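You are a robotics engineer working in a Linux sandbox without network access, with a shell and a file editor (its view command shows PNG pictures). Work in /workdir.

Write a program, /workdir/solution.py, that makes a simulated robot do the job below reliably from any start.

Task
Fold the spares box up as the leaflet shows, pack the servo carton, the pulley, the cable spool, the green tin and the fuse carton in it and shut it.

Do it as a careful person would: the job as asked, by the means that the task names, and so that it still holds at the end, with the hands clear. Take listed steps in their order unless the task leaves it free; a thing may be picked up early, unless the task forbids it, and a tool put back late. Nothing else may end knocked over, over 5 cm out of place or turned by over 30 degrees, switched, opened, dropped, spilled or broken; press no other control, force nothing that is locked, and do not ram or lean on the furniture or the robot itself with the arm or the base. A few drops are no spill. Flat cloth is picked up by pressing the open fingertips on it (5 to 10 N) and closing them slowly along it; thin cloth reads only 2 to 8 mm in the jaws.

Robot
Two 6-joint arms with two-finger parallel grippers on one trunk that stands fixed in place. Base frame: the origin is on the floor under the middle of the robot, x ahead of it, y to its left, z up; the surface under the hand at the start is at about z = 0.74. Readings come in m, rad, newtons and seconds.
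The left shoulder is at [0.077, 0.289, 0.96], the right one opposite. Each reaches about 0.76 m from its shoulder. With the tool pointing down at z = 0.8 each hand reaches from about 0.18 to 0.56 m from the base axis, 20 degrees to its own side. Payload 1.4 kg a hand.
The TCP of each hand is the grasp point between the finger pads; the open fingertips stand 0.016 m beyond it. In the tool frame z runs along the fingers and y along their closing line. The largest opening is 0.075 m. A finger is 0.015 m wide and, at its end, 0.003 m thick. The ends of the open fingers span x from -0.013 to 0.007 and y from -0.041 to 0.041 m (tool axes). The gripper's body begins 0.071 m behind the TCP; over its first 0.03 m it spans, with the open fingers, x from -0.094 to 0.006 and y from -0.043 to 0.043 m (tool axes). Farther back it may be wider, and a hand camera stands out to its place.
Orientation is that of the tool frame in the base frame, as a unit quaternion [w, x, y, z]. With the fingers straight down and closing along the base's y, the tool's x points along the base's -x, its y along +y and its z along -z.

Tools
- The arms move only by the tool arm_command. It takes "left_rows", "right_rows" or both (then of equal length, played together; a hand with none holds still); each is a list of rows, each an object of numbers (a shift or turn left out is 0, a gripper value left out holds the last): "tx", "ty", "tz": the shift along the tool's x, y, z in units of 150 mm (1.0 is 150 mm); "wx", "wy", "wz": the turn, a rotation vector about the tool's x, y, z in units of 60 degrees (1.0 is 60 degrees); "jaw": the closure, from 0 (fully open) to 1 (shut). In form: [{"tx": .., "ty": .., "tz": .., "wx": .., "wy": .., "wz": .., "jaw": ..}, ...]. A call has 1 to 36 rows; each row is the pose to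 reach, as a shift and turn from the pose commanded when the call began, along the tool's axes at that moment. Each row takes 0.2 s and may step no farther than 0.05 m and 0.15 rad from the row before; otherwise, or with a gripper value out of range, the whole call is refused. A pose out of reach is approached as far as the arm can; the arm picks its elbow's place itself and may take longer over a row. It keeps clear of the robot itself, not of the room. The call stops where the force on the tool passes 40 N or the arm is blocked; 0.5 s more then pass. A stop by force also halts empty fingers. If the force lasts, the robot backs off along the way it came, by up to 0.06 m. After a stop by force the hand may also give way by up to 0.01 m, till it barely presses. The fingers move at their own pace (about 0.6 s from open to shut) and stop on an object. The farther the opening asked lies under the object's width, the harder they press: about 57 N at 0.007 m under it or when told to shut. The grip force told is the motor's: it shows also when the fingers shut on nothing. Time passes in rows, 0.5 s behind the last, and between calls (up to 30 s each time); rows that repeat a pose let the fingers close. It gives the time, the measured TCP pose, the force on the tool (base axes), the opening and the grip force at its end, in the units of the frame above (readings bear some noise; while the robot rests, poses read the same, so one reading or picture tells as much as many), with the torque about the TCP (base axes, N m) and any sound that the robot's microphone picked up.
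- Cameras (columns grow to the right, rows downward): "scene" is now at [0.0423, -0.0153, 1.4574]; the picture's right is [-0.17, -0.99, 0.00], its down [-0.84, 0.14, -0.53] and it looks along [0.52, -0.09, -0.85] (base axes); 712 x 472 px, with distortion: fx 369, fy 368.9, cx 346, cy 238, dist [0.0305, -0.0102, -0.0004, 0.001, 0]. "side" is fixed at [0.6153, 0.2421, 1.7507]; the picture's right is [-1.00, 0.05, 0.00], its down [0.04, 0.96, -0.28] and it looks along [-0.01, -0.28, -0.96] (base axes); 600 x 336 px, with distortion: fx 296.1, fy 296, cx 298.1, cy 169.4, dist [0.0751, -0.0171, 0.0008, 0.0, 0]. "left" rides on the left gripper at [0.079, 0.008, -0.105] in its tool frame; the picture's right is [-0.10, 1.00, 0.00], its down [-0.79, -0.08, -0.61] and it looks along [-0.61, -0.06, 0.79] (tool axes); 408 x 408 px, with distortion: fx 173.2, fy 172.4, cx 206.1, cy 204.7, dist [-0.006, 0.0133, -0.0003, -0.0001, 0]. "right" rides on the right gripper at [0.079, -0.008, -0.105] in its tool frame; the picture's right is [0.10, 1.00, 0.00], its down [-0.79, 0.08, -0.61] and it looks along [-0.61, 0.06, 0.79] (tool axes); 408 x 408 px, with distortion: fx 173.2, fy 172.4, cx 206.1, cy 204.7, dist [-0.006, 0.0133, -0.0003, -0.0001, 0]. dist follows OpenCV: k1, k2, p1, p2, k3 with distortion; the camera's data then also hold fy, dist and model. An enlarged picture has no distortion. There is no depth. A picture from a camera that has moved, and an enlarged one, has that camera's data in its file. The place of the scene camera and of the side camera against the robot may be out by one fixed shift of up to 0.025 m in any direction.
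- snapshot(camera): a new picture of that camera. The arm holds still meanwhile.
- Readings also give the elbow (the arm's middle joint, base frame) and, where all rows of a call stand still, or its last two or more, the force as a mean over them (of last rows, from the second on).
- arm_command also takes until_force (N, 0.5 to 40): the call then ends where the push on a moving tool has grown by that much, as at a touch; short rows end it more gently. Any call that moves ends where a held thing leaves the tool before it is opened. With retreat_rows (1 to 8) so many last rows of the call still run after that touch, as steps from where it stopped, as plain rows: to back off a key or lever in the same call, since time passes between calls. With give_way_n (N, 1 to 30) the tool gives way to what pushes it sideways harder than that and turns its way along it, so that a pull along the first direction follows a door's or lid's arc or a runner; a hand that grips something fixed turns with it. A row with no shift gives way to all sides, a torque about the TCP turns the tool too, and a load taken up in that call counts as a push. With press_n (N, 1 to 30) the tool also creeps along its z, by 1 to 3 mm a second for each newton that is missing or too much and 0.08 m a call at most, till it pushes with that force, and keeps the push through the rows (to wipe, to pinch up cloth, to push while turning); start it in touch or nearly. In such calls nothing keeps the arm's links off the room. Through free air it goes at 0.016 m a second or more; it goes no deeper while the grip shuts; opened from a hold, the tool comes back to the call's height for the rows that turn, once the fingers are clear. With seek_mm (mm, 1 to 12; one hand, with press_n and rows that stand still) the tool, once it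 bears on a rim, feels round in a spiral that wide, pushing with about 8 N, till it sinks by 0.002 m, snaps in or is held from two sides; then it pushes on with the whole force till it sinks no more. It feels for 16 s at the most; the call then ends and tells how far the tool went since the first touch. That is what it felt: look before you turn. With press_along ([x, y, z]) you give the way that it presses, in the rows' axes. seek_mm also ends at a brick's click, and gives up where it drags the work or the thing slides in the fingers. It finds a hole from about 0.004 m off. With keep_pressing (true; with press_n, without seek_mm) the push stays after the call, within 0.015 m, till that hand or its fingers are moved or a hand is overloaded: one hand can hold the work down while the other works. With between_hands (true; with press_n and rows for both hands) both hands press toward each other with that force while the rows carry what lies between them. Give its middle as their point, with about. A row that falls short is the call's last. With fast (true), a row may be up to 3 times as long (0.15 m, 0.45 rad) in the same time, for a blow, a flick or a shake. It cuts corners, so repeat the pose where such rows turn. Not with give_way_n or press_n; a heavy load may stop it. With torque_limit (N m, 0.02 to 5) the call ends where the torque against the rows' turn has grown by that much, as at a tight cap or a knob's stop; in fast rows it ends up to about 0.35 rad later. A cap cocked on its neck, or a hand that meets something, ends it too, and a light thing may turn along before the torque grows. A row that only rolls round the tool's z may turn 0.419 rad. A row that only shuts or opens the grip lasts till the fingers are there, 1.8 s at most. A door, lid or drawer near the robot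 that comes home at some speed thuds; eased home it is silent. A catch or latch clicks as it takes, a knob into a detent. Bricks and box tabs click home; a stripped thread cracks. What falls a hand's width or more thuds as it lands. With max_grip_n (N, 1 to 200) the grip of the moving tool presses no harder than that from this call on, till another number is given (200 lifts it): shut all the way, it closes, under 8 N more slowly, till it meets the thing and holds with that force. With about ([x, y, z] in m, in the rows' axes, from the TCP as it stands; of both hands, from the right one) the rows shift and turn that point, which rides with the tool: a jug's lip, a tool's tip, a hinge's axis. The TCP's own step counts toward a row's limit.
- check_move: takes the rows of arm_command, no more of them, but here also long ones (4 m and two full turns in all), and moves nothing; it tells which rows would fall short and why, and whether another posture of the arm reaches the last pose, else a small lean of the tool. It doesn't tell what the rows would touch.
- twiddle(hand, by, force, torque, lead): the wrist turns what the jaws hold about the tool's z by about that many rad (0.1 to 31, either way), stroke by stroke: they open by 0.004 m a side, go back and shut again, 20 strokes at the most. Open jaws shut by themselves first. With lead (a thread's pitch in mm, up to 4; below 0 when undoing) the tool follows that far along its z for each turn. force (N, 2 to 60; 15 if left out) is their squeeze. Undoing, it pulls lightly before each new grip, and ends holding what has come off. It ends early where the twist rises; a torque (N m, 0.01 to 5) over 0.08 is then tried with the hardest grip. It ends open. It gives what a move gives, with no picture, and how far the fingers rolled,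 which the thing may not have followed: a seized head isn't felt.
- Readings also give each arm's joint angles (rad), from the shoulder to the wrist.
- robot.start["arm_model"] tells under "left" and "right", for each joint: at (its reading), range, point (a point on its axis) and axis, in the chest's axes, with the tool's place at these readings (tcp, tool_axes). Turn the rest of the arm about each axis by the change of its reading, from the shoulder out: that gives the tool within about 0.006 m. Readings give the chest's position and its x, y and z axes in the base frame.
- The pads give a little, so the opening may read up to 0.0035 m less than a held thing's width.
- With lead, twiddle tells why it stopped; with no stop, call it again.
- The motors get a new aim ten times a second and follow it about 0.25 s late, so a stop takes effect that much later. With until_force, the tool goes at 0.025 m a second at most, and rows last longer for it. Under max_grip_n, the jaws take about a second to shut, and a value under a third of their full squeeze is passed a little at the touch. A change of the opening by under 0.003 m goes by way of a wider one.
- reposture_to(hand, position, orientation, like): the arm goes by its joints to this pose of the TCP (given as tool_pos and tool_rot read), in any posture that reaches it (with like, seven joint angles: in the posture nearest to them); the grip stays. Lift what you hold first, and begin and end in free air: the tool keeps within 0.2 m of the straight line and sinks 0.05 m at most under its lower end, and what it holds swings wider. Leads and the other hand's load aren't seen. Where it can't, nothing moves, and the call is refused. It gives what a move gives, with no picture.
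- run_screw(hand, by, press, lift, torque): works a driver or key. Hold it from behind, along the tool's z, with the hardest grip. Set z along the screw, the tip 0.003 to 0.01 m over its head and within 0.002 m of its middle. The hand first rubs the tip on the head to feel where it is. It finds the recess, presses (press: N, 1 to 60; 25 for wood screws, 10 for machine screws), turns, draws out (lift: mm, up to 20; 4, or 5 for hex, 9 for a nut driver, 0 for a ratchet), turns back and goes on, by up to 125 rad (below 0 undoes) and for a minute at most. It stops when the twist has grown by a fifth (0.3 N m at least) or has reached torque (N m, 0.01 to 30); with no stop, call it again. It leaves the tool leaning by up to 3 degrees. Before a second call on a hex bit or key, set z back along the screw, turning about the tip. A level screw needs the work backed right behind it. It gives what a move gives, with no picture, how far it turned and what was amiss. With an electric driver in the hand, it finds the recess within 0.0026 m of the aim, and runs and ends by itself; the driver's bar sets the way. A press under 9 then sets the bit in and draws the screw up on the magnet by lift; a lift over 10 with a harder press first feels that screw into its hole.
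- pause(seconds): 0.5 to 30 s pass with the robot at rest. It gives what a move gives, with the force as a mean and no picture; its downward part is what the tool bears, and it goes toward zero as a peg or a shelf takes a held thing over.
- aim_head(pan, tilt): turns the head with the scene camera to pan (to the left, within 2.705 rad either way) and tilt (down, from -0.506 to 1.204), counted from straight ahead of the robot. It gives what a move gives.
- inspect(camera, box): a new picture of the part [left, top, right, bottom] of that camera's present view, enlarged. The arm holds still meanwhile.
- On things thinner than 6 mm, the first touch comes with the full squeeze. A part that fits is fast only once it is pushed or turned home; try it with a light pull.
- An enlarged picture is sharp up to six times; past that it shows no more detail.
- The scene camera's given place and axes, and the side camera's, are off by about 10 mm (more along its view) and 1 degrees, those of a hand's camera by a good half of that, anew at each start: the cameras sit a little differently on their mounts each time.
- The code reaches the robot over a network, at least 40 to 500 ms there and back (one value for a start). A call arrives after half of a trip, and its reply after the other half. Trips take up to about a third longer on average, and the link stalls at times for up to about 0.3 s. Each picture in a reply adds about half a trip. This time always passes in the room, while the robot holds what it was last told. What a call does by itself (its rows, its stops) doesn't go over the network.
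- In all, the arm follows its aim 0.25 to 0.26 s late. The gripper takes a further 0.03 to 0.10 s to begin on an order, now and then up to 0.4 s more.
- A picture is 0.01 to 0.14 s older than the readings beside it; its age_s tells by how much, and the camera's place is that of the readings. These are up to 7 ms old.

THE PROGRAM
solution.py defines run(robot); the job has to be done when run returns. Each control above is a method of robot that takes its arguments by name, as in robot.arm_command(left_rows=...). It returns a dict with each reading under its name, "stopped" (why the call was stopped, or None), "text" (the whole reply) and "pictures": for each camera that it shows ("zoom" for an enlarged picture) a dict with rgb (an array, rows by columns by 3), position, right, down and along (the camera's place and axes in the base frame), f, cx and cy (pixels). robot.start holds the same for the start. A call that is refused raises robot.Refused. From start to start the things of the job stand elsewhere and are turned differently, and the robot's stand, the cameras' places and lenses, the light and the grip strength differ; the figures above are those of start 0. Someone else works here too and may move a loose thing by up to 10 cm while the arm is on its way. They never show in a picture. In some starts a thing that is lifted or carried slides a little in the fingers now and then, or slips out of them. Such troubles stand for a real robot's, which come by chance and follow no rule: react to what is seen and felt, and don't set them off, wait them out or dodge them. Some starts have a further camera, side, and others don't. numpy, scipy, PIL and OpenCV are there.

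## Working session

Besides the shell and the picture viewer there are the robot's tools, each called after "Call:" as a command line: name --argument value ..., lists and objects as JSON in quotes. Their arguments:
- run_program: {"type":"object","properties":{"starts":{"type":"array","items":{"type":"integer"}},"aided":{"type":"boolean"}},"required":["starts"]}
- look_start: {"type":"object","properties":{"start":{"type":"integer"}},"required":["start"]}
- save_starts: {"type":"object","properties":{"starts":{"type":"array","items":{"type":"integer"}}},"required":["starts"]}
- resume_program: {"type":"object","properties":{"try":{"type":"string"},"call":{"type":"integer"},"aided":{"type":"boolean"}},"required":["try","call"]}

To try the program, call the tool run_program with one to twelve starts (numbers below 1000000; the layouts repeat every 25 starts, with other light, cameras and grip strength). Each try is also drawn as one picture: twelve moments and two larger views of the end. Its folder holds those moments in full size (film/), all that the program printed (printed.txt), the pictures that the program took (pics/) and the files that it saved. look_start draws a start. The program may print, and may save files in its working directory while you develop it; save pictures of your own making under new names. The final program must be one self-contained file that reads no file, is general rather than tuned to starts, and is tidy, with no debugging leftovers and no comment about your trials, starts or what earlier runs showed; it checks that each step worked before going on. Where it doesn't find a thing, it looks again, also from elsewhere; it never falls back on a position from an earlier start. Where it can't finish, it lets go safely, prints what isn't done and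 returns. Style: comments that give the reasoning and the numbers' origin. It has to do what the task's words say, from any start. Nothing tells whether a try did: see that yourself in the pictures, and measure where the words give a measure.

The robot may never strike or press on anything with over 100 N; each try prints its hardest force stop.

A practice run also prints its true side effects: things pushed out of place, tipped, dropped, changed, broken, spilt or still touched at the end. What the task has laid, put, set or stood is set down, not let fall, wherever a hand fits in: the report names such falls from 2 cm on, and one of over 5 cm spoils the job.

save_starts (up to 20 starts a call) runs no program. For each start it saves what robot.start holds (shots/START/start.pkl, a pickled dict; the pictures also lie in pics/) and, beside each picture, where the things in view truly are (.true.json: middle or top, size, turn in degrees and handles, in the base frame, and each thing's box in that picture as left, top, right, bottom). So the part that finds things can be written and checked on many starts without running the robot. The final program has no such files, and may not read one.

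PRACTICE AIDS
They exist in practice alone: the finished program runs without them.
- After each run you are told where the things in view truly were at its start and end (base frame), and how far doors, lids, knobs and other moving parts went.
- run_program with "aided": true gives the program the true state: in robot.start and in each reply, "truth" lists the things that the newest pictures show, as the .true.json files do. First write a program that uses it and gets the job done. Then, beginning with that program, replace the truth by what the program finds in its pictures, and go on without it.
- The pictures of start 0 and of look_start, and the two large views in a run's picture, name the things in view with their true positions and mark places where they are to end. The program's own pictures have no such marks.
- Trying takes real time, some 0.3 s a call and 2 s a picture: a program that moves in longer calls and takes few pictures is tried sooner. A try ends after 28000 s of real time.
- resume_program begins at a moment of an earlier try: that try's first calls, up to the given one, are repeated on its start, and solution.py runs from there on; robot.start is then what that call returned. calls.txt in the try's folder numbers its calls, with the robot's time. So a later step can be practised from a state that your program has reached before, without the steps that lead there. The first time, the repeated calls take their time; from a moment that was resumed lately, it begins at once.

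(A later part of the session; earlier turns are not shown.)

```bash
cd /workdir/dev; cat p6_fold.py
```

```text
# ---------------------------------------------------------------- ways to fold
# A crease keeps half of a brief bend, and 0.6 of it once it has been held for SET seconds.
SET, KEPT = 12.0, 0.585
SIDES = ('left side', 'right side')
# The opening with which the fingers go down astride a wall.
ASTRIDE = 30.0
COMPASS = [np.array([cos(a), sin(a), 0.0]) for a in range(0, 360, 45)]


def leant(direction, deg):
    """The turn that leans an upright hand this far towards a level direction."""
    return rot(cross(UP, direction), deg)


def leans(*degrees):
    return [(0, EX)] + [(deg, direction) for deg in degrees for direction in COMPASS]


class Straddle:
    """Hand poses for folding a flap that lies on the table, with one hand.

    The inner fingertip pins the card 'inset' mm inside the crease and the outer pad holds the
    flap's edge. Tilting the hand about the inner tip lifts the edge; nothing has to get under it.
    """

    def __init__(self, name, along, flip, pitch, inset, box=np.eye(4), press=21.0):
        self.name, self.along, self.flip, self.pitch, self.inset, self.press = name, along, flip, pitch, inset, press
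        _, point, away, _ = PANELS[name]
        out = np.array([*away, 0.0])
        self.frame = box @ pose(np.array([*point, 0.0]) + along * np.abs(cross(UP, out)), np.column_stack([out, cross(UP, out), UP]))

    def moved(self, inset, box):
        return Straddle(self.name, self.along, self.flip, self.pitch, inset, box, self.press)

    def closed(self, tilt):
        """The flap lies flat against the outer pad, at 90 degrees more than the tilt."""
        return self.key(tilt, self.inset * cos(tilt) + 1.5, self.inset * cos(tilt) - 2)

    def over(self, angle, press=None):
        """The outer tip, halfway up the flap's back, presses it over to this angle."""
        r = self.inset / 2
        x, z = self.inset + r * cos(angle) + 1.5 * sin(angle), r * sin(angle) - 1.5 * cos(angle) - 1.5
        return self.key(math.degrees(math.atan2(z, x)), math.hypot(x, z), math.hypot(x, z) - 1.5, press)

    def key(self, tilt, opening, jaw=None, press=None, above=0.0, shove=0.0):
        """The inner tip stays put when the fingers stand 'opening' apart; jaw is what is asked of them."""
        F = self.frame
        pin = apply(F, [-self.inset, 0, CARD + 5 * abs(sin(self.pitch)) + 3 * sin(max(tilt, 0)) + above])
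        R = F[:3, :3] @ rot(-EY, tilt) @ rot(EX, self.pitch) @ axes(-UP, [0, self.flip, 0])
        middle = pin + F[:3, :3] @ [cos(tilt), 0, sin(tilt)] * opening / 2
        return Key(pose(middle, R), opening if jaw is None else jaw, -(self.press if press is None else press) * UP - shove * F[:3, 0], at=pin)


def straddles(name, alongs, inset, tilt, length=None):
    for (k, along), flip, pitch in itertools.product(enumerate(alongs), (1, -1), (0, -10, 10, -20, 20)):
        s = Straddle(name, along, flip, pitch, inset)
        keys = [s.key(0, 75, above=70), s.key(-3, 75), s.key(30, 60), s.key(tilt, 20)]
        yield Way(keys + ([s.moved(length, np.eye(4)).over(120)] if length else []), 0.4 * abs(pitch) + k, straddle=s)


def wall_grips(names, pitches, ys=(0, -30, 30), z=22.0):
    for name, flip, pitch, y in itertools.product(names, (1, -1), pitches, ys):
        yield pose([PANELS[name][1][0], y, z], rot(EX, pitch) @ axes(-UP, [0, flip, 0])), pitch, y


def holds(spots, sides, ys, z=22.0):
    """Ways to hold the box down: shut fingers on one of these spots, or a grip on one of these sides.

    An arm that leans far out is too soft for the full press.
    """
    for (k, spot), (deg, direction) in itertools.product(enumerate(spots), leans(18, 32, 44)):
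        for roll, press in itertools.product((0, 50, -50) if deg else range(0, 360, 45), {0: [17], 18: [17], 32: [17, 11], 44: [11]}[deg]):
            R = leant(direction, deg) @ axes(-UP, rot(UP, roll) @ direction)
            key = Key(pose([*spot, CARD + 5 * sin(deg)], R), 0, -press * UP)
            yield Way([key.raised(80), key], 0.05 * deg + 0.3 * k + (17 - press) / 2)
    for (G, pitch, y), press in itertools.product(wall_grips(sides, (0, -15, 15, -30, 30, -42, 42), ys, z), (14, 8)):
        key = Key(G, ASTRIDE, -press * UP)
        yield Way([key.raised(70), key], 1 + 0.04 * abs(pitch) + (14 - press) / 3)


EAR_BEND = {-1: 142.0, 1: 163.0}


def ear_keys(name, rest, lean, rolls, steps):
    """Shut fingers push an ear round its crease; the side wall rests at 'rest' degrees.

    A push near the crease would tip the side inwards till the ear jams on the card below, so it
    lands 17 mm from the ear's end. Also returns how far the fingers overhang the ear on the whole.
    """
    side, (_, y), (_, away), outline = PANELS[name]
    across = PANELS[side][2][0]
    spot = [across * (HALF_W + 23), away * (max(abs(p[1]) for p in outline) - 17), CARD / 2]
    keys, overhang = [], []
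    for part in np.linspace(0, 1, steps + 1):
        angle, roll = -20 + part * (EAR_BEND[away] + 20), rolls[0] + part * (rolls[1] - rolls[0])
        R = lean @ axes(-UP, [across * sin(roll), -away * cos(roll), 0])
        # The push stands the side upright as it goes.
        E = panel_poses({side: np.interp(angle, [0, 60], [rest, max(rest, 87)]), name: angle})[name]
        push, nose = unit(E[:3, 2] * [1, 1, 0]), NOSE @ R.T
        low = nose[nose[:, 2] <= 16]
        lead = (low @ push).max()
        touch = np.average(low, axis=0, weights=np.exp(low @ push - lead)) * [1, 1, 0]
        touch += push * (lead - touch @ push)
        overhang.append((lead - (nose[:8] @ push).max()) / 16)
        keys.append(Key(pose(apply(E, spot) - touch - push * CARD / 2, R), 0, push * max(angle, 0) / EAR_BEND[away]))
    return keys, max(overhang[0] / 2.5, overhang[1] / 1.6, *overhang[2:])


def ear_pushes(name, rest):
    wall = box_points({PANELS[name][0]: 88}, [n for n in PANELS if n != PANELS[name][0]])
    for (deg, direction), first, turn in itertools.product(leans(14, 28), range(-140, 121, 20), (0, 45, 90)):
        lean, rolls = leant(direction, deg), (first, first + turn)
        keys, overhang = ear_keys(name, rest, lean, rolls, 4)
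        if overhang < 0.38 and wall.query(np.concatenate([apply(key.T, NOSE) for key in keys]))[0].min() > 6:
            yield Way([keys[0].raised(60), *keys, keys[3].raised(60)], 0.1 * deg + 0.02 * turn + 15 * overhang, lean=lean, rolls=rolls)


# The front wall, its top and the inner wall are three creases in a row, and whichever bears the
# largest moment takes all the bend. These paths come from a static model of that. A row gives a
# fingertip's y and z, the force (y, z) needed there, the hand's outward lean and its opening.
# RAISE is for the outer pad, which drags the edge upwards so that the front wall's crease goes first.
RAISE = [(-179, 5, 0, 0, 0, 66), (-168, 6, 1, 1, 0, 66), (-158, 20, 2, 3, 0, 60), (-143, 38, 2.5, 3, 0, 50),
         (-123, 55, 3, 3, 0, 40), (-99, 67, 3, 2, 0, 34), (-72, 70, 3, 0, 0, 30)]
# ROLL is for the inner tip. It keeps pushing inwards till the outer finger is low enough to catch the
# front wall, which the lean brings about sooner; then both go down astride the doubled wall.
ROLL = [(-154, 66, 0, 0, 0, 10), (-110, 76, 1, 0, 0, 40), (-76, 79, 2, -1, 6, 52), (-48, 73, 1, -2, 12, 52),
        (-37, 60, 1, -4, 12, 56), (-35, 50, 0, -6, 12, 58), (-44, 44, -1, -8, 12, 56), (-45, 36, -1, -10, 12, 46),
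        (-44, 28, 0, -10, 8, 37), (-46, 19, 0, -8, 4, 32), (-66.6, 15, 0, 0, 0, 10)]
# Once they have been bent, top and inner wall point inwards by themselves, and ROLL starts lower.
ROLL_AGAIN = [(-62, 84, 0, 0, 15, 62), (-58, 54, 0, -1, 15, 62), (-45, 47, 1, -3, 15, 56), (-40, 43, 1, -6, 13, 46), *ROLL[7:]]


def front_keys(path, x, flip, pitch):
    keys = []
    for y, z, fy, fz, lean, jaw in path:
        R = rot(EX, lean) @ rot(EY, pitch) @ axes(-UP, [flip, 0, 0])
        tip, inward = np.array([x, y, z + 5 * abs(sin(pitch))]), R[:, 1] * np.sign(R[1, 1])
        keys.append(Key(pose(tip + inward * (jaw / 2 if path is RAISE else -jaw / 2 - 1.5), R), jaw, [0, fy, fz], at=tip))
    return keys


def front_ways():
    for x, flip, pitch in itertools.product((0, -35, 35, -65, 65), (1, -1), (0, -10, 10, -20, 20)):
        up, over = front_keys(RAISE, x, flip, pitch), front_keys(ROLL, x, flip, pitch)
        yield Way([up[0].raised(60), up[0], up[-1], over[0].raised(30), over[0], over[5], over[-1], over[-1].raised(70)],
                  0.03 * abs(x) + 0.3 * abs(pitch), shape=(x, flip, pitch))


def top_presses():
    """Shut fingers on the wall top, which drives the inner wall's tabs into their slots."""
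    for x, (deg, direction), roll in itertools.product((0, -45, 45), leans(15), range(0, 360, 45)):
        key = Key(pose([x, -73, 47 + 5 * sin(deg)], leant(direction, deg) @ axes(-UP, [cos(roll), sin(roll), 0])), 0, -20 * UP)
        # The fingers' 10 mm long ends are surest to meet the 9 mm wide top if they lie across it.
        yield Way([key.raised(45), key], 0.03 * abs(x) + 0.3 * deg + 2 * abs(cos(roll)))


def top_holds():
    """Ways to hold the box down by the front wall's top, leaning out of the lid's way."""
    for x, deg, direction, roll in itertools.product((-60, 0, 60), (20, 32, 44), COMPASS[4:] + COMPASS[:1], range(0, 360, 45)):
        R = leant(direction, deg) @ axes(-UP, rot(UP, roll) @ direction)
        ends = NOSE[:8] @ R.T
        lowest = np.average(ends, axis=0, weights=np.exp(-ends[:, 2]))
        key = Key(pose([x, -72.5, 47] - lowest, R), 0, [0, 1.5, -12])
        yield Way([key.raised(50), key], 0.05 * deg + 2 * abs(R[1, 1]))


def slide_grips(angles, pitches, ys):
    """Ways to take the box along: by a side wall, or under the open fingertips while it has none."""
    tip = angles.get('floor', 0)
    names = [name for name in SIDES if angles.get(name, 0) > 55]
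    keys = [(Key(tipped(tip) @ G, ASTRIDE), 0.15 * abs(pitch - tip) + 0.03 * abs(y)) for G, pitch, y in wall_grips(names, tip + np.array(pitches), ys)]
    for y, direction, pitch in () if names else itertools.product((0, 170), COMPASS[::2], pitches):
        G = pose([0, y, CARD + 5 * abs(sin(pitch))], axes(-UP, direction) @ rot(EY, pitch))
        keys.append((Key(G, 75, -14 * UP), 0.15 * abs(pitch) + 0.02 * y))
    return Ways([Way([key.raised(70), key], cost) for key, cost in keys], box_points({}))


def viewpoints(spot, distance):
    """Ways for a hand camera to look at a spot, 12 degrees off the fingers' direction, where they hide nothing."""
    for (deg, direction), roll in itertools.product(leans(18, 36, 52), range(0, 360, 30)):
        R = leant(direction, deg) @ axes(-UP, [cos(roll), sin(roll), 0])
        sight = R @ [-sin(12), 0, cos(12)]
        yield Way([Key(pose(spot - distance * sight - R @ LENS, R), 75)], 30 * (1 + sight[2]))


def tipping(G, deg):
    """The key for a grip G on a side wall when the floor is tipped so far; the table takes the back crease's moment."""
    return Key(tipped(deg) @ G, 0, -UP * deg / 18, at=np.array([G[0, 3], 121.7, 0]))


def tips(turns, pitches):
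    """Ways to grip a side wall with the floor at the first of these angles, and to take it through the rest."""
    for G, pitch, y in wall_grips(SIDES, pitches):
        keys = [tipping(G, deg).with_jaw(30) for deg in turns]
        yield Way([keys[0].raised(70), *keys, keys[-1].raised(70)], 0.05 * abs(pitch - max(turns) / 2) + 0.03 * abs(y), G=G)


# The lid's rise (degrees from the table), how far from its far edge it is pushed, and how far the
# fingers stay behind the true arc. Sliding towards the hinge, they hold the box down by friction;
# staying behind, they draw the flap in past the front wall.
SHUT = [(30, 16, 0), (45, 16, 0), (60, 16, 0), (75, 16, 0), (90, 16, 0), (103, 18, 0), (115, 20, 0),
        (128, 25, 0), (140, 30, 2), (152, 35, 5), (162, 38, 8), (170, 38, 8), (176, 38, 4), (180, 38, 0)]
LET_GO = 8


def lid_angles(rise):
    return {'back': min(rise, 90), 'lid': max(rise - 90, 0)}


def shut_keys(path, x, roll, first, last):
    """Shut fingers push the lid over: with their side on its far edge, later with their tip on its face."""
    keys = []
    for rise, inset, behind in path:
        R = from_rotvec(np.radians(first + (last - first) * (rise - 30) / 150)) @ axes(-UP, [cos(roll), sin(roll), 0])
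        L = panel_poses(lid_angles(rise))['lid']
        nose, push = NOSE[NOSE[:, 2] >= -16], L[:3, 2]
        lead = nose @ R.T @ push
        touch = np.average(nose, axis=0, weights=np.exp(lead - lead.max()))
        spot = apply(L, [x, 266.5 - inset - touch[2], 0]) + behind * EY
        force = 2.0 * (push if rise > 90 else -EY / sin(rise)) * min(1, max(0, rise - 25) / 40)
        keys.append(Key(pose(spot - R @ touch, R), 0, force))
    return keys


def shut_ways():
    for x, roll, back, (deg, direction), (deg2, direction2) in itertools.product((-45, 0, 45), range(-180, 180, 30), (0,), leans(15, 30), leans(20)):
        first, last = deg * cross(UP, direction), deg2 * cross(UP, direction2)
        nose = NOSE @ (from_rotvec(np.radians(first)) @ axes(-UP, [cos(roll), sin(roll), 0])).T
        # At first the lid is nearly level, and a finger that overhangs its edge would only press it down.
        overhang = (nose[:8, 1].min() - nose[NOSE[:, 2] >= -20, 1].min()) / 20
        if overhang < 0.12:
            keys = shut_keys([(20, 16, 12), *SHUT[2::3], SHUT[-1]], x, roll, first, last)
            yield Way([keys[0].raised(70), *keys, keys[-1].raised(60)], 0.1 * deg + 0.1 * deg2, shape=(x, roll, first, last))


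EARS = tuple(f'{hand} {end} ear' for end in ('front', 'back') for hand in SIDE)
TUCKS = ('left wing', 'right wing', 'flap')
TUCK = {'left wing': (86, 165), 'right wing': (86, 165), 'flap': (86, 165)}
TIP_TURNS = (0, 38, 76, 40)
# The angles that each move is expected to leave; those of exactly 90 degrees are held by the tabs.
LEAVES = {**{name: {name: 80} for name in SIDES}, **{name: {name: 88} for name in EARS}, **{name: {name: 95} for name in TUCKS},
          'top': {'top': 25}, 'front': dict.fromkeys(('front', 'top', 'inner', *SIDES, *EARS[:2]), 90), 'tabs': {},
          'back': {'floor': 33, 'back': 0}, 'floor': {'floor': 0, 'back': 33}, 'lid': {'back': 90, 'lid': 90}}


def plan_step(name, angles):
    """The Step for a move when the box's creases stand at these angles."""
    walls, nothing = box_points(angles), box_points({})
    if name in SIDES:
        return Step(Ways(straddles(name, (0,), 24, 34, 45), box_points(angles, [name])), None, *[{**angles, name: a} for a in (0, 60, 120)])
    if name in EARS:
        side = PANELS[name][0]
        across, away = PANELS[side][2][0], PANELS[name][2][1]
        spots = [(-across * x, -away * y) for x, y in ((40, 30), (0, 30), (70, -10), (-40, 40))]
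        spots += [(x, y) for x in (-60, 60) for y in (-120, 110, 200)]
        return Step(Ways(ear_pushes(name, angles[side]), box_points(angles, [name])),
                    Ways(holds(spots, [s for s in SIDES if s != side], (0, -35, 35)), walls), angles)
    if name == 'top':
        return Step(Ways(straddles(name, (0, -25, 25, -92, 92), 19, 37), box_points(angles, ['top', 'inner'])), None, angles)
    if name == 'front':
        spots = [(x, y) for y in (35, 15, 50) for x in (0, -40, 40, -75, 75)]
        return Step(Ways(front_ways(), box_points(angles, ['front', 'top', 'inner', *EARS[:2]])),
                    Ways(holds(spots, SIDES, (35, 10)), walls), angles, {**angles, 'front': 70})
    if name == 'tabs':
        return Step(Ways(top_presses(), nothing), None, angles)
    if name == 'back':
        return Step(Ways(tips(TIP_TURNS, range(20, 61, 8)), nothing), None, *[{**angles, 'floor': a, 'back': 0} for a in TIP_TURNS[:3]])
    if name in TUCKS:
        alongs = (0, -40, 40) if name == 'flap' else (205, 220, 190)
        return Step(Ways(straddles(name, alongs, 32, 34, 37), box_points(angles, [name])), None, angles)
    if name == 'floor':
        return Step(Ways(tips((angles['floor'], 0), (0, 15, 30, 45)), nothing), None, angles, {**angles, **LEAVES[name]})
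    lids = [{**angles, **lid_angles(rise)} for rise in (33, 70, 100, 120, SHUT[LET_GO][0] + 4)]
    return Step(Ways(shut_ways(), nothing, 5), Ways(top_holds(), box_points(lids[2], also=lids[3:])), *lids)
```

```bash
cd /workdir/dev; cat p7_job.py
```

```text
# ---------------------------------------------------------------- the job

# A step that scores this much is done where the box stands.
EASY = 14.0
# How often one move may fail before the job is given up.
PATIENCE = 3


class Job:
    def __init__(self, rig):
        self.rig, self.angles = rig, {}
        self.box = self.room = self.scene = None
        self.done, self.failures, self.move = set(), {}, None
        # Where the things were last seen, and where those that are packed stand in the box.
        self.things, self.packed = {}, {}
        # The tray's pose now and before it was drawn nearer.
        self.tray, self.home, self.drawn = None, None, False

    # ------------------------------------------------------------ looking

    def look_round(self):
        """Finds the blank, calibrates the arms and the scene camera on it, and maps the room."""
        rig = self.rig
        rig.take(rig.robot.aim_head(pan=0.0, tilt=1.0))
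        pictures = [rig.picture('scene')]
        rig.play({hand: [Key(parked(hand), 75)] for hand in SIDE}, step=40, hold=1)
        camera, why = pictures[0].told, 'the blank is not in view'
        for _ in range(4):
            pictures.append(rig.picture('scene'))
            before = find_blank(pictures[-1], camera)
            if before is None:
                continue
            box = camera @ inverse(before.camera)
            box = on_table(*box[:2, 3], yaw_of(box))
            # Till the camera is calibrated, things may stand 35 mm from where they seem to.
            self.room = Room(pictures, camera, box, doubt=35)
            try:
                self.box = calibrate(rig, self.room, box, pictures)
            except Failed as failure:
                why = str(failure)
                log('FAILED', why)
                self.park()
                continue
            pictures.append(rig.picture('scene'))
            after = fit_box(pictures[-1], before.camera, spread(25, 1.5), widest=5)
            corners = [pictures[-1].flat(apply(inverse(fit.camera), RIM[::100])) for fit in (before, after)]
            if after.share > 0.7 and np.abs(corners[0] - corners[1]).max() < 2.5:
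                self.scene = self.box @ after.camera
                self.room = Room(pictures, self.scene, self.box)
                self.tray = self.room.tray
                return
            why = 'the blank was moved meanwhile'
            log('FAILED', why)
        raise Failed(why)

    def refresh(self, hand, doubt=None, guesses=({},), mm=8.0, deg=3.0):
        """Measures the box's place, and the creases in doubt, from the hand camera as it stands."""
        arm = self.rig[hand]
        camera, picture = arm.camera, self.rig.picture(hand)
        doubt = {**{k: 6.0 for k, a in self.angles.items() if a and a != 90}, **(doubt or {})}

        def best_fit(box):
            guess = inverse(box) @ camera
            cov = level_play(guess, mm, deg) + spread(1.0, 0.4)
            return max((fit_box(picture, guess, cov, {**self.angles, **more}, doubt, widest=14) for more in guesses), key=lambda fit: fit.count)

        fit = best_fit(self.box)
        if fit.share < 0.75:
            box = search_box(picture, camera, self.angles, self.box)
            fit = max(fit, fit if box is None else best_fit(box), key=lambda fit: fit.count)
        seen = camera @ inverse(fit.camera)
        # Keep the spot under the fingers exact when the pose is laid flat on the table.
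        spot = apply(inverse(seen), [*arm.at[:2, 3], TABLE_Z])
        log('   fit', hand, fit.count, round(fit.share, 2), f'dz{spot[2]:.1f}', *[f"{''.join(w[0] for w in k.split())}{fit.angles[k]:.0f}({fit.doubt[k]:.0f})" for k in doubt if fit.doubt[k] < 0.8 * doubt[k]])
        if fit.count < 120 or fit.share < 0.55:
            raise Failed('the box does not look as it should')
        self.box = on_table(*(arm.at[:3, 3] - rot(UP, yaw_of(seen)) @ spot)[:2], yaw_of(seen))
        log('   box', self.box[:2, 3], round(yaw_of(self.box), 1))
        return fit

    def view(self, spot, distance):
        """Brings a hand camera to look at a spot (in the box frame); returns that hand."""
        choice = choose(self.rig, self.room, self.box, Ways(viewpoints(np.asarray(spot, float), distance), box_points(self.angles)))
        if choice is None:
            raise Failed('no hand can get a view there')
        self.park(other(choice.hand))
        self.go(choice.hand, choice.way.keys[0].within(self.box))
        return choice.hand

    def relocate(self):
        """Finds the box with the scene camera, and measures it anew from above."""
        picture = self.rig.picture('scene')
        for near in (self.box, None):
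            box = search_box(picture, self.scene, self.angles, near)
            if box is not None:
                self.box = box
                hand = self.view([0, 50, 0], 330)
                try:
                    return self.measure(hand)
                except Failed:
                    self.park()
        raise Failed('the box cannot be found')

    def measure(self, hand):
        """Measures every crease that is free to move and can be made out, trying several shapes where it may have sprung."""
        if 'lid' in self.angles:
            self.measure_lid(hand)
        elif 'back' in self.angles:
            self.measure_back(hand, 33)
        elif 'top' in self.angles and self.angles.get('front') != 90:
            self.measure_front(hand)
        doubt = {name: 15.0 for name, angle in self.angles.items() if angle != 90 and name in (*SIDES, *EARS, *TUCKS)}
        fit = self.refresh(hand, doubt)
        self.angles.update({name: max(0.0, fit.angles[name]) for name in doubt if fit.doubt[name] < 4})

    def measure_front(self, hand):
        shapes = ((0, 25, 0), (15, 30, 0), (35, 32, 0), (55, 40, 10), (55, 55, 45), (75, 70, 80), (89, 80, 100))
        names = ('front', 'top', 'inner')
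        fit = self.refresh(hand, dict.fromkeys(names, 12), [dict(zip(names, shape)) for shape in shapes])
        self.angles.update({name: max(0.0, fit.angles[name]) for name in names})

    def measure_back(self, hand, rest):
        """Finds out whether the tray stands tipped or the lid is in the air, and at what angle."""
        guesses = [{'floor': a, 'back': 0} for a in (rest, rest + 8)] + [{'floor': 0, 'back': a} for a in (rest, rest / 2, 0)]
        fit = self.refresh(hand, {'floor': 8, 'back': 8}, guesses)
        bend = max(fit.angles['floor'] + fit.angles['back'], 0)
        self.angles.update({'floor': bend, 'back': 0} if fit.angles['floor'] > 12 else {'floor': 0, 'back': bend})

    def measure_lid(self, hand):
        shapes = ((33, 0), (45, 25), (53, 53), (65, 70), (80, 85), (89, 89))
        fit = self.refresh(hand, {'back': 10, 'lid': 10}, [{'back': back, 'lid': lid} for back, lid in shapes])
        self.angles.update({name: max(0.0, fit.angles[name]) for name in ('back', 'lid')})

    # ------------------------------------------------------------ getting about

    def go(self, hand, key, load=None):
        walls, back = box_points(self.angles), inverse(np.eye(4) if self.box is None else self.box)
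        travel(self.rig, self.room, hand, key, lambda points: walls.query(apply(back, points))[0], load)

    def park(self, *hands):
        for hand in hands or SIDE:
            if np.abs(gap(self.rig[hand].key.T, parked(hand))[:3]).max() > 10:
                self.go(hand, Key(parked(hand)))

    def clear(self):
        """Lets go of whatever the hands touch, lifts them off the work and parks them."""
        rig = self.rig
        for hand, arm in rig.arms.items():
            height = arm.at[2, 3] - TABLE_Z
            if height < 110:
                key = Key(arm.at, min(75.0, arm.width + 25) if arm.width > 1 else 0)
                # An arm at full stretch can rise only if it draws in as well.
                inwards = unit((shoulder(hand) - key.T[:3, 3]) * [1, 1, 0])
                ends = [pose(inwards * mm + UP * min(80, 120 - height)) @ key.T for mm in range(0, 61, 10)]
                rig.move(hand, key, key, key, max(ends, key=lambda T: min(0.03, arm.model.slack(arm.model.joints_for(T)))), step=12, hold=1)
            if arm.adrift:
                rig.jump(hand, arm.key.T)
        self.park()

    def take_hold(self, hand, key, grip=200):
        """Comes down to a key in the box frame, and either grips the wall there or presses on the card."""
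        rig, key = self.rig, key.within(self.box)
        if key.jaw == ASTRIDE:
            stopped = (rig.move(hand, key.raised(55), key.raised(0)) or rig.grip(hand, 0, 5, max_grip_n=grip)
                       or rig.move(hand, key.with_jaw(0), hold=1))
        else:
            stopped = rig.move(hand, key.raised(55), key.raised(8), key.raised(0), key, step=14, hold=1)
        T(self, hand, 'holds')
        if stopped:
            raise Failed(f'the {hand} hand could not take hold of the box')

    def let_go(self, hand, jaw, rise=70):
        key = self.rig[hand].key.raised(0)
        self.rig.move(hand, key, *[key.with_jaw(jaw)] * 3, key.raised(rise).with_jaw(jaw), hold=1)

    def begin(self, choice, doubt=None):
        """Brings the hand over its work and looks at it, with the other one parked or holding the box."""
        hand, helper, planned = choice.hand, other(choice.hand), self.box

        def look(which):
            fit = self.refresh(which, doubt)
            if np.linalg.norm(apply(self.box, RIM[::100]) - apply(planned, RIM[::100]), axis=1).max() > 45:
                raise Failed('the box is not where it was')
            return fit

        if choice.hold is None:
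            self.park(helper)
        else:
            self.park(hand)
            self.go(helper, choice.hold.keys[0].within(self.box))
            look(helper)
            self.take_hold(helper, choice.hold.keys[1])
        self.go(hand, choice.way.keys[0].within(self.box))
        return look(hand)

    def end(self, choice):
        self.let_go(other(choice.hand), choice.hold.keys[1].jaw)

    def slide(self, path):
        """Drags the box along these poses, taking a new grip where an arm's range ends."""
        rig, grips = self.rig, slide_grips(self.angles, (0, -15, 15, -30, 30), (0, -30, 30))
        while len(path) > 1:
            best = None
            for hand, arm in rig.arms.items():
                margins = np.minimum.accumulate(grips.margins(arm.model, self.room, path))
                values = np.where(margins >= TIGHT, margins - grips.cost + 4 * np.arange(len(path))[:, None], -np.inf)
                values[0], values[-1] = -np.inf, values[-1] + 8
                end, way = np.unravel_index(values.argmax(), values.shape)
                if values[end, way] > (best.score if best else -np.inf):
                    best, last = Choice(values[end, way], hand, grips.ways[way]), end
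            if best is None:
                raise Failed('no hand can slide the box on')
            hand, key = best.hand, best.way.keys[1]
            self.begin(best)
            self.take_hold(hand, key, 40)
            # The table's friction is 0.4 of the press.
            drag = -0.4 * key.load[2] * unit(path[last][:3, 3] - path[0][:3, 3] + 1e-6)
            if rig.move(hand, *[Key(box @ key.T, None, key.load[:3] + drag) for box in path[1:last + 1]], step=12, turn=4, hold=1):
                raise Failed('the box would not slide')
            T(self, hand, f'slid {last}/{len(path) - 1}')
            self.box, path = path[last], path[last:]
            rig.move(hand, Key(rig[hand].at))
            self.let_go(hand, key.jaw)
            self.refresh(hand)

    def pending(self):
        """The moves that are left, in the leaflet's order; those of one group may go in any order."""
        done, tipped_up = self.done, self.angles.get('floor', 0) > 0
        tucks = [name for name in TUCKS if name not in done]
        groups = [[name for name in group if name not in done] for group in (SIDES, EARS, ['top'], ['front'], ['tabs'])]
        # Wings and flap are folded while the tray stands tipped and the lid lies on the table.
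        groups += [['back'] * bool(tucks and not tipped_up), tucks, ['floor'] * bool(tucks or tipped_up)]
        groups += [[name for name in group if name not in done] for group in (['things'], THINGS, ['tray'], ['lid'])]
        return [group for group in groups if group]

    def next_move(self):
        """The easiest of the next moves and how to do it; the box is slid to a better place first if that helps."""
        names, *later = self.pending()
        steps = {name: self.packing(name) if name in THINGS else plan_step(name, self.angles) for name in names}
        for name, step in steps.items():
            step.shuffled(self.failures.get(name, 0))

        def easiest():
            choices = {name: step.choose(self.rig, self.room, self.box) for name, step in steps.items()}
            # The box fills up as it is packed, so there the hardest thing goes first.
            self.move = (min if names[0] in THINGS else max)(names, key=lambda name: choices[name].score if choices[name] else -np.inf)
            return choices[self.move]

        choice = easiest()
        # The flat blank has nothing to grip, so it is slid as little as may be.
        flat = all(self.angles.get(side, 0) <= 55 for side in SIDES)
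        if choice is None or choice.score < (3 if flat or self.move in THINGS else EASY):
            ahead, then = dict(self.angles), []
            for group in [] if flat else [names] + [group for group in later if group[0] in LEAVES and group != ['tabs']][:2]:
                then += [plan_step(name, ahead) for name in group if group is not names]
                for done in group:
                    ahead.update(LEAVES.get(done, {}))
            slides = (Shifts if flat else Slides)(self.rig, self.room, self.box, self.angles, slide_grips(self.angles, (0, -30, 30), (0,)))
            path, scores = best_place(self.rig, self.room, slides, list(steps.values()), then, 0.1 if flat else 0.004)
            if path is not None and (choice is None or (scores.min() if self.move in THINGS else scores.max()) > choice.score + 2):
                self.slide(path)
                choice = easiest()
        if choice is None:
            raise Failed(f'no hand can get at the {self.move}')
        log('==', self.move, choice.hand, round(choice.score), 'cost', round(choice.way.cost, 1), choice.hold and (round(choice.hold.cost, 1), choice.hold.keys[1].jaw), 't', round(self.rig.reply['time_s']))
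        return choice

    def work(self):
        """Does all moves. After a failure the hands are cleared and the box is measured anew."""
        lost = False
        while self.pending():
            try:
                if lost:
                    self.clear()
                    self.relocate()
                    lost = False
                self.move = self.pending()[0][0]
                if self.move in ('things', 'tray'):
                    {'things': self.get_ready, 'tray': self.put_back_tray}[self.move]()
                else:
                    self.do(self.next_move())
                self.done.add(self.move)
                keep(self.move.replace(' ', '_'), self)
            except Failed as failure:
                self.failures[self.move], lost = self.failures.get(self.move, 0) + 1, True
                if self.move in THINGS:
                    self.done.discard('things')
                log('FAILED', failure, changes(self.rig.reply))
                if self.failures[self.move] > PATIENCE:
                    raise

    def do(self, choice):
        name = self.move
        if name in SIDES:
            self.crease(name, choice, 45, 77.5, 145)
        elif name in TUCKS:
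            self.crease(name, choice, 35.2 if name == 'flap' else 36.2, *TUCK[name])
        elif name in EARS:
            self.ear(name, choice)
        elif name in THINGS:
            self.pack(name, choice)
        elif name == 'top':
            self.crease(name, choice, 50.4, 22)
        else:
            {'front': self.front, 'tabs': self.tabs, 'back': self.back, 'floor': self.lay_down, 'lid': self.shut}[name](choice)

    # ------------------------------------------------------------ folding

    def stroke(self, hand, s, length, rest, tilts):
        """Lifts a flap from its rest by tilting the hand. Returns the hand's tilt, or None if it was stopped."""
        rig, arm, press = self.rig, self.rig[hand], s.press

        def span(tilt):
            rise = min(length, s.inset * sin(max(tilt, 0)) + length * sin(rest))
            return s.inset * cos(tilt) + max(1.5, math.sqrt(length ** 2 - rise ** 2))

        # The jaws take up their slack under a light press, since tips that slide under load trip the
        # force stop. The squeeze acts against the pinning tip's friction, about half of the press.
        reach, shove = span(0), press / 4 if rest < 15 else 0
        if (rig.move(hand, s.key(-3, 75, press=0, above=8), s.key(-3, 75, press=0, above=3), s.key(-3, 75, press=0),
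                     *[s.key(-3, 75, press=6)] * 2, *[s.key(-3, reach, reach - 2, press=6)] * 4, s.key(-3, reach, reach - 2, press=press / 1.5),
                     *[s.key(-3, reach, reach - 2, shove=shove)] * 2, *[s.key(-3, reach, reach - 9, shove=shove)] * 2,
                     step=14, max_grip_n=0.46 * press + shove / 2)):
            T(self, hand, 'stopped')
            return None
        short = min(0.0, arm.width + 1.5 - span(0))
        stopped = rig.move(hand, *[s.key(t, span(t), span(t) + short - 9, shove=shove) for t in tilts])
        T(self, hand, f'stroke {span(tilts[-1]):.0f}')
        return None if stopped else tilts[-1]

    def press_over(self, hand, s, bend):
        """Presses a standing flap over, with the inner tip far enough in for the flap's edge to pass."""
        rig = self.rig
        angles = np.linspace(90, bend, 6)
        if not rig.move(hand, s.key(0, 75, press=0, above=8), s.key(0, 75, press=0), *[s.key(0, 75, press=10)] * 2,
                        *[s.over(a, min(s.press, a / 7)) for a in angles], step=3, turn=4, hold=1, max_grip_n=16):
            rig.pause(SET)
        T(self, hand, f'over {bend:.0f}')
        rig.move(hand, s.over(120, 10), s.over(90, 8), s.key(10, 75, press=4), step=6)

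    def crease(self, name, choice, length, least, bend=None):
        """Folds a flap that lies on the table till it rests at 'least' degrees or more.

        With a bend, it is stood up and then pressed over that far, which has to be done at least once.
        """
        rig, hand, s = self.rig, choice.hand, choice.way.straddle
        creases = {name: 15, 'inner': 10} if name == 'top' else {name: 15}
        self.angles.setdefault(name, 0.0)
        fit, presses = self.begin(choice, creases), 0
        for _ in range(14):
            self.angles.update({k: max(0.0, fit.angles[k]) for k in creases})
            rest = self.angles[name] + 0.87 * self.angles['inner'] if name == 'top' else self.angles[name]
            log('  rest', round(rest), changes(rig.reply))
            # Pressing it over again adds less each time, so the demand eases.
            if rest >= least - 2 * max(presses - 1, 0) and (presses or not bend):
                return
            if bend and rest > 50:
                s = s.moved(min(length, 71 - length * cos(rest)), self.box)
                rig.move(hand, s.key(0, 75, press=0, above=55), s.key(0, 75, press=0, above=20))
                self.press_over(hand, s, bend)
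                self.angles[name], presses = bend * KEPT, presses + 1
            else:
                s = s.moved(min(68.5 - length * cos(rest), 75 - length), self.box)
                rig.move(hand, s.key(-3, 75, press=0, above=20))
                # While the flap is flat, only the pad's last 3 mm bear on it, so that stroke is short. The
                # wall top shares its bend with the inner wall, and needs a long one to keep any of it.
                tilts = (0, 3, 6, 10, 14, 18) if rest < 6 else (2, 8, 13, 19, 25, 30)
                tilt = self.stroke(hand, s, length, rest, tilts if bend else (*tilts, tilts[-1] / 2 + 18, 37)) or 0
                if not tilt:
                    s.press = 19.0
                self.angles[name] = min(rest + 15, 45) if bend else self.angles[name] + 8
                # Under about 25 degrees of rest, closing the jaws only drags the box along.
                if bend and tilt and rest > 22 and not rig.move(hand, s.closed(30), s.closed(34), step=3, hold=2):
                    self.angles[name] = 60
                if tilt and (self.angles[name] == 60 or not bend):
                    rig.pause(SET / 2)
                    T(self, hand, 'held')
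                rig.move(hand, s.key(tilt, 75, press=8), s.key(tilt / 3, 75, press=0, above=3))
            rig.move(hand, s.key(0, 75, press=0, above=70), hold=1)
            fit = self.refresh(hand, creases, [{}, {name: rest}])
        raise Failed(f'the {name} would not fold')

    def ear(self, name, choice):
        rig, hand, side = self.rig, choice.hand, PANELS[name][0]
        self.angles.setdefault(name, 0.0)
        self.angles[side] = min(self.begin(choice).angles[side], 89)
        keys = [key.within(self.box) for key in ear_keys(name, self.angles[side], choice.way.lean, choice.way.rolls, 10)[0]]
        stopped = rig.move(hand, keys[0].raised(50), *keys, hold=1)
        T(self, hand, 'bent')
        if stopped or rig[hand].lag > 18:
            raise Failed(f'the {name} jammed')
        rig.settle(hand, 2.5)
        rig.pause(SET)
        T(self, hand, 'held')
        rig.move(hand, keys[9].raised(0), keys[8].raised(0), keys[8].raised(60), hold=1)
        self.end(choice)
        fit = self.refresh(hand, {name: 15}, [{name: angle} for angle in (88, 45, 0)])
        T(self, hand, 'left')
        # An ear that is well in hardly shows against the card behind it.
        self.angles[name] = fit.angles[name] if fit.doubt[name] < 5 else 88
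        if self.angles[name] < 65:
            raise Failed(f'the {name} sprang back')

    def front(self, choice):
        """Raises the front wall, and rolls its top and the inner wall over the ears."""
        rig, hand, arm, shape = self.rig, choice.hand, self.rig[choice.hand], choice.way.shape
        self.begin(choice)
        for _ in range(3):
            if self.angles.get('front', 0) >= 27:
                break
            keys = [key.within(self.box) for key in front_keys(RAISE, *shape)]
            rig.move(hand, keys[0].raised(50), keys[0], step=12, hold=1, max_grip_n=200)
            rig.settle(hand)
            if rig.move(hand, *keys[1:], step=6, hold=1):
                raise Failed('the front wall would not rise')
            T(self, hand, 'lift')
            rig.pause(SET / 2)
            start = front_keys(ROLL, *shape)[0].within(self.box)
            rig.move(hand, *[key.raised(0).with_jaw(30) for key in keys[-2:3:-1]], keys[4].raised(50).with_jaw(30), start.raised(30), hold=1)
            self.measure_front(hand)
            T(self, hand, 'lifted')
        else:
            raise Failed('the front wall would not stay up')
        path = ROLL_AGAIN if self.angles['top'] + self.angles['inner'] > 70 else ROLL
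        keys = [key.within(self.box) for key in front_keys(path, *shape)]
        rig.move(hand, keys[0].raised(30), keys[0], step=12, hold=1, max_grip_n=200)
        rig.settle(hand)
        for k, key in enumerate(keys[1:-3]):
            if rig.move(hand, key, step=8, hold=1):
                raise Failed('the front wall would not roll')
            T(self, hand, f'key {k + 1}')
        for _ in range(4):
            rig.move(hand, *keys[-3:-1], step=6, hold=1)
            short = arm.at[2, 3] - keys[-2].T[2, 3]
            T(self, hand, 'down')
            rig.move(hand, keys[-1] if short < 8 else keys[-1].raised(short), step=4, hold=2)
            T(self, hand, 'closed')
            if short < 8:
                break
            rig.move(hand, keys[-3].raised(short - 12), step=6)
        clicks = rig.clicks
        rig.grip(hand, 0, 8, max_grip_n=8)
        T(self, hand, 'pinched')

        def at(z, jaw, lean, fz=0):
            return front_keys([(-72.5 + jaw / 2 + 1.5, z, 0, fz, lean, jaw)], *shape)[0].within(self.box)

        for force, lean in ((8, 0), (14, 0), (24, 0), (12, -8), (14, 15), (8, 0), (14, 0)):
            # Front wall, ears and inner wall together are 9 mm thick.
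            if rig.clicks - clicks >= 2 or not 6 < arm.width < 14:
                break
            rig.move(hand, *[at(15, 12, 0)] * 2, at(33, 12, lean, 2), step=6, hold=1)
            T(self, hand, 'up')
            rig.grip(hand, 0, 6, max_grip_n=force)
            T(self, hand, 'squeezed')
            rig.move(hand, at(31, 0, lean, -force / 2), at(27, 0, lean, -force), at(14, 0, lean, -force), step=3, hold=2)
            T(self, hand, f'RATCHET {force} {lean} clicks {rig.clicks - clicks}')
            rig.move(hand, at(15, 0, 0))
            rig.grip(hand, 0, 4, max_grip_n=8)
        for jaw in (12, 16, ASTRIDE):
            rig.grip(hand, jaw, 2, max_grip_n=200)
        rig.move(hand, arm.key.raised(70), hold=1)
        self.end(choice)
        T(self, hand, 'left')
        if rig.clicks - clicks >= 2:
            self.done.add('tabs')
        else:
            self.measure_front(hand)
            if self.angles['front'] < 80:
                raise Failed('the inner wall did not stay down')
        self.angles.update(LEAVES['front'])

    def tabs(self, choice):
        rig, hand = self.rig, choice.hand
        self.begin(choice)
        key = choice.way.keys[1].within(self.box)
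        rig.move(hand, key.raised(14), hold=1)
        rig.settle(hand)
        rig.move(hand, key.raised(3), *[key.raised(0).towards(key, s) for s in (0.25, 0.5, 0.75, 1)], step=4, hold=4)
        T(self, hand, 'pressed')
        rig.move(hand, key.raised(0), key.raised(60), hold=1)
        if rig.clicks < 2:
            self.angles['front'] = 89
            self.done.discard('front')
            raise Failed('the tabs did not click home')

    def tip(self, choice, turns):
        """Takes the tray through these angles by a side wall. It may turn in the pinch; then it is put back."""
        rig, hand, G = self.rig, choice.hand, choice.way.G
        self.begin(choice)
        key = tipping(G, turns[0]).with_jaw(30).within(self.box)
        rig.move(hand, key.raised(50), key.raised(0), hold=1)
        rig.settle(hand, 2.5)
        rig.grip(hand, 0, 6, max_grip_n=200)
        for start, deg in zip(turns, turns[1:]):
            rig.move(hand, *[tipping(G, a).within(self.box) for a in np.linspace(start, deg, 9)[1:]], turn=5, hold=1)
            T(self, hand, f'tipped {deg}')
            self.angles.update({'floor': deg, 'back': 0})
            if deg == max(turns):
                rig.pause(SET)
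            elif deg > start:
                reached = self.refresh(hand, {'floor': 10}, [{'floor': deg * part} for part in (1, 0.6, 0.2)]).angles['floor']
                if reached < deg - 8:
                    rig.move(hand, *[tipping(G, a).within(self.box) for a in np.linspace(deg, deg - reached, 4)], turn=5)
                    break
        key = rig[hand].key.raised(0)
        rig.move(hand, key, *[key.with_jaw(30)] * 3, key.raised(70).with_jaw(30), hold=1)
        self.measure_back(hand, 33)
        T(self, hand, 'left')

    def back(self, choice):
        """Bends the back wall's crease by tipping the tray up. It stays tipped, with the lid flat on the table."""
        if not self.angles.get('floor'):
            self.tip(choice, TIP_TURNS)
        if not self.angles['floor']:
            raise Failed('the back wall would not stay bent')

    def lay_down(self, choice):
        if self.angles['floor']:
            self.tip(choice, (self.angles['floor'], 0))
        if self.angles['floor']:
            raise Failed('the box would not stand level')

    def shut(self, choice):
        rig, hand = self.rig, choice.hand
        tries = self.failures.get('lid', 0)
        path = [(rise, inset, behind * (1, 1.8, 0.2, 1)[tries]) for rise, inset, behind in SHUT]
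        log('shut', choice.way.shape, {k: round(v) for k, v in self.angles.items() if v != 90})
        self.begin(choice, {'back': 8})
        rest = min(self.angles['back'], 33)
        self.angles.setdefault('lid', 0.0)
        keys = [key.within(self.box) for key in shut_keys([(rest, 16, 14), *path], *choice.way.shape)]
        rig.move(hand, keys[0].raised(0), hold=1)
        rig.settle(hand, 2.5)
        for k, key in enumerate(keys[1:]):
            rig.move(hand, key, step=10, hold=1)
            if k > 5:
                watch(self, hand)
            T(self, hand, f'shut {SHUT[k][0]}')
            if k == LET_GO:
                rig.pause(SET / 2)
                self.end(choice)
                self.angles.update(lid_angles(SHUT[k][0]))
                self.park(other(hand))
                watch(self, hand)
                T(self, hand, 'alone')
        for f in (5, 10):
            rig.move(hand, Key(keys[-1].T, 0, -f * UP), hold=2)
            watch(self, hand)
            T(self, hand, f'press {f}')
        rig.pause(SET)
        for up in (0, 8, 20, 70):
            rig.move(hand, keys[-1].raised(up), step=8, hold=1)
            watch(self, hand)
            T(self, hand, f'up {up}')
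        self.angles.update(back=53, lid=53)
        rig.move(hand, keys[-1].raised(150), hold=1)
        for _ in range(2):
            rig.pause(8)
            watch(self, hand)
            T(self, hand, 'left')
        if LAST.get('spares box lid', LAST.get('lid', 0)) + LAST.get('back wall', 0) < 172:
            raise Failed('the lid sprang open')
```

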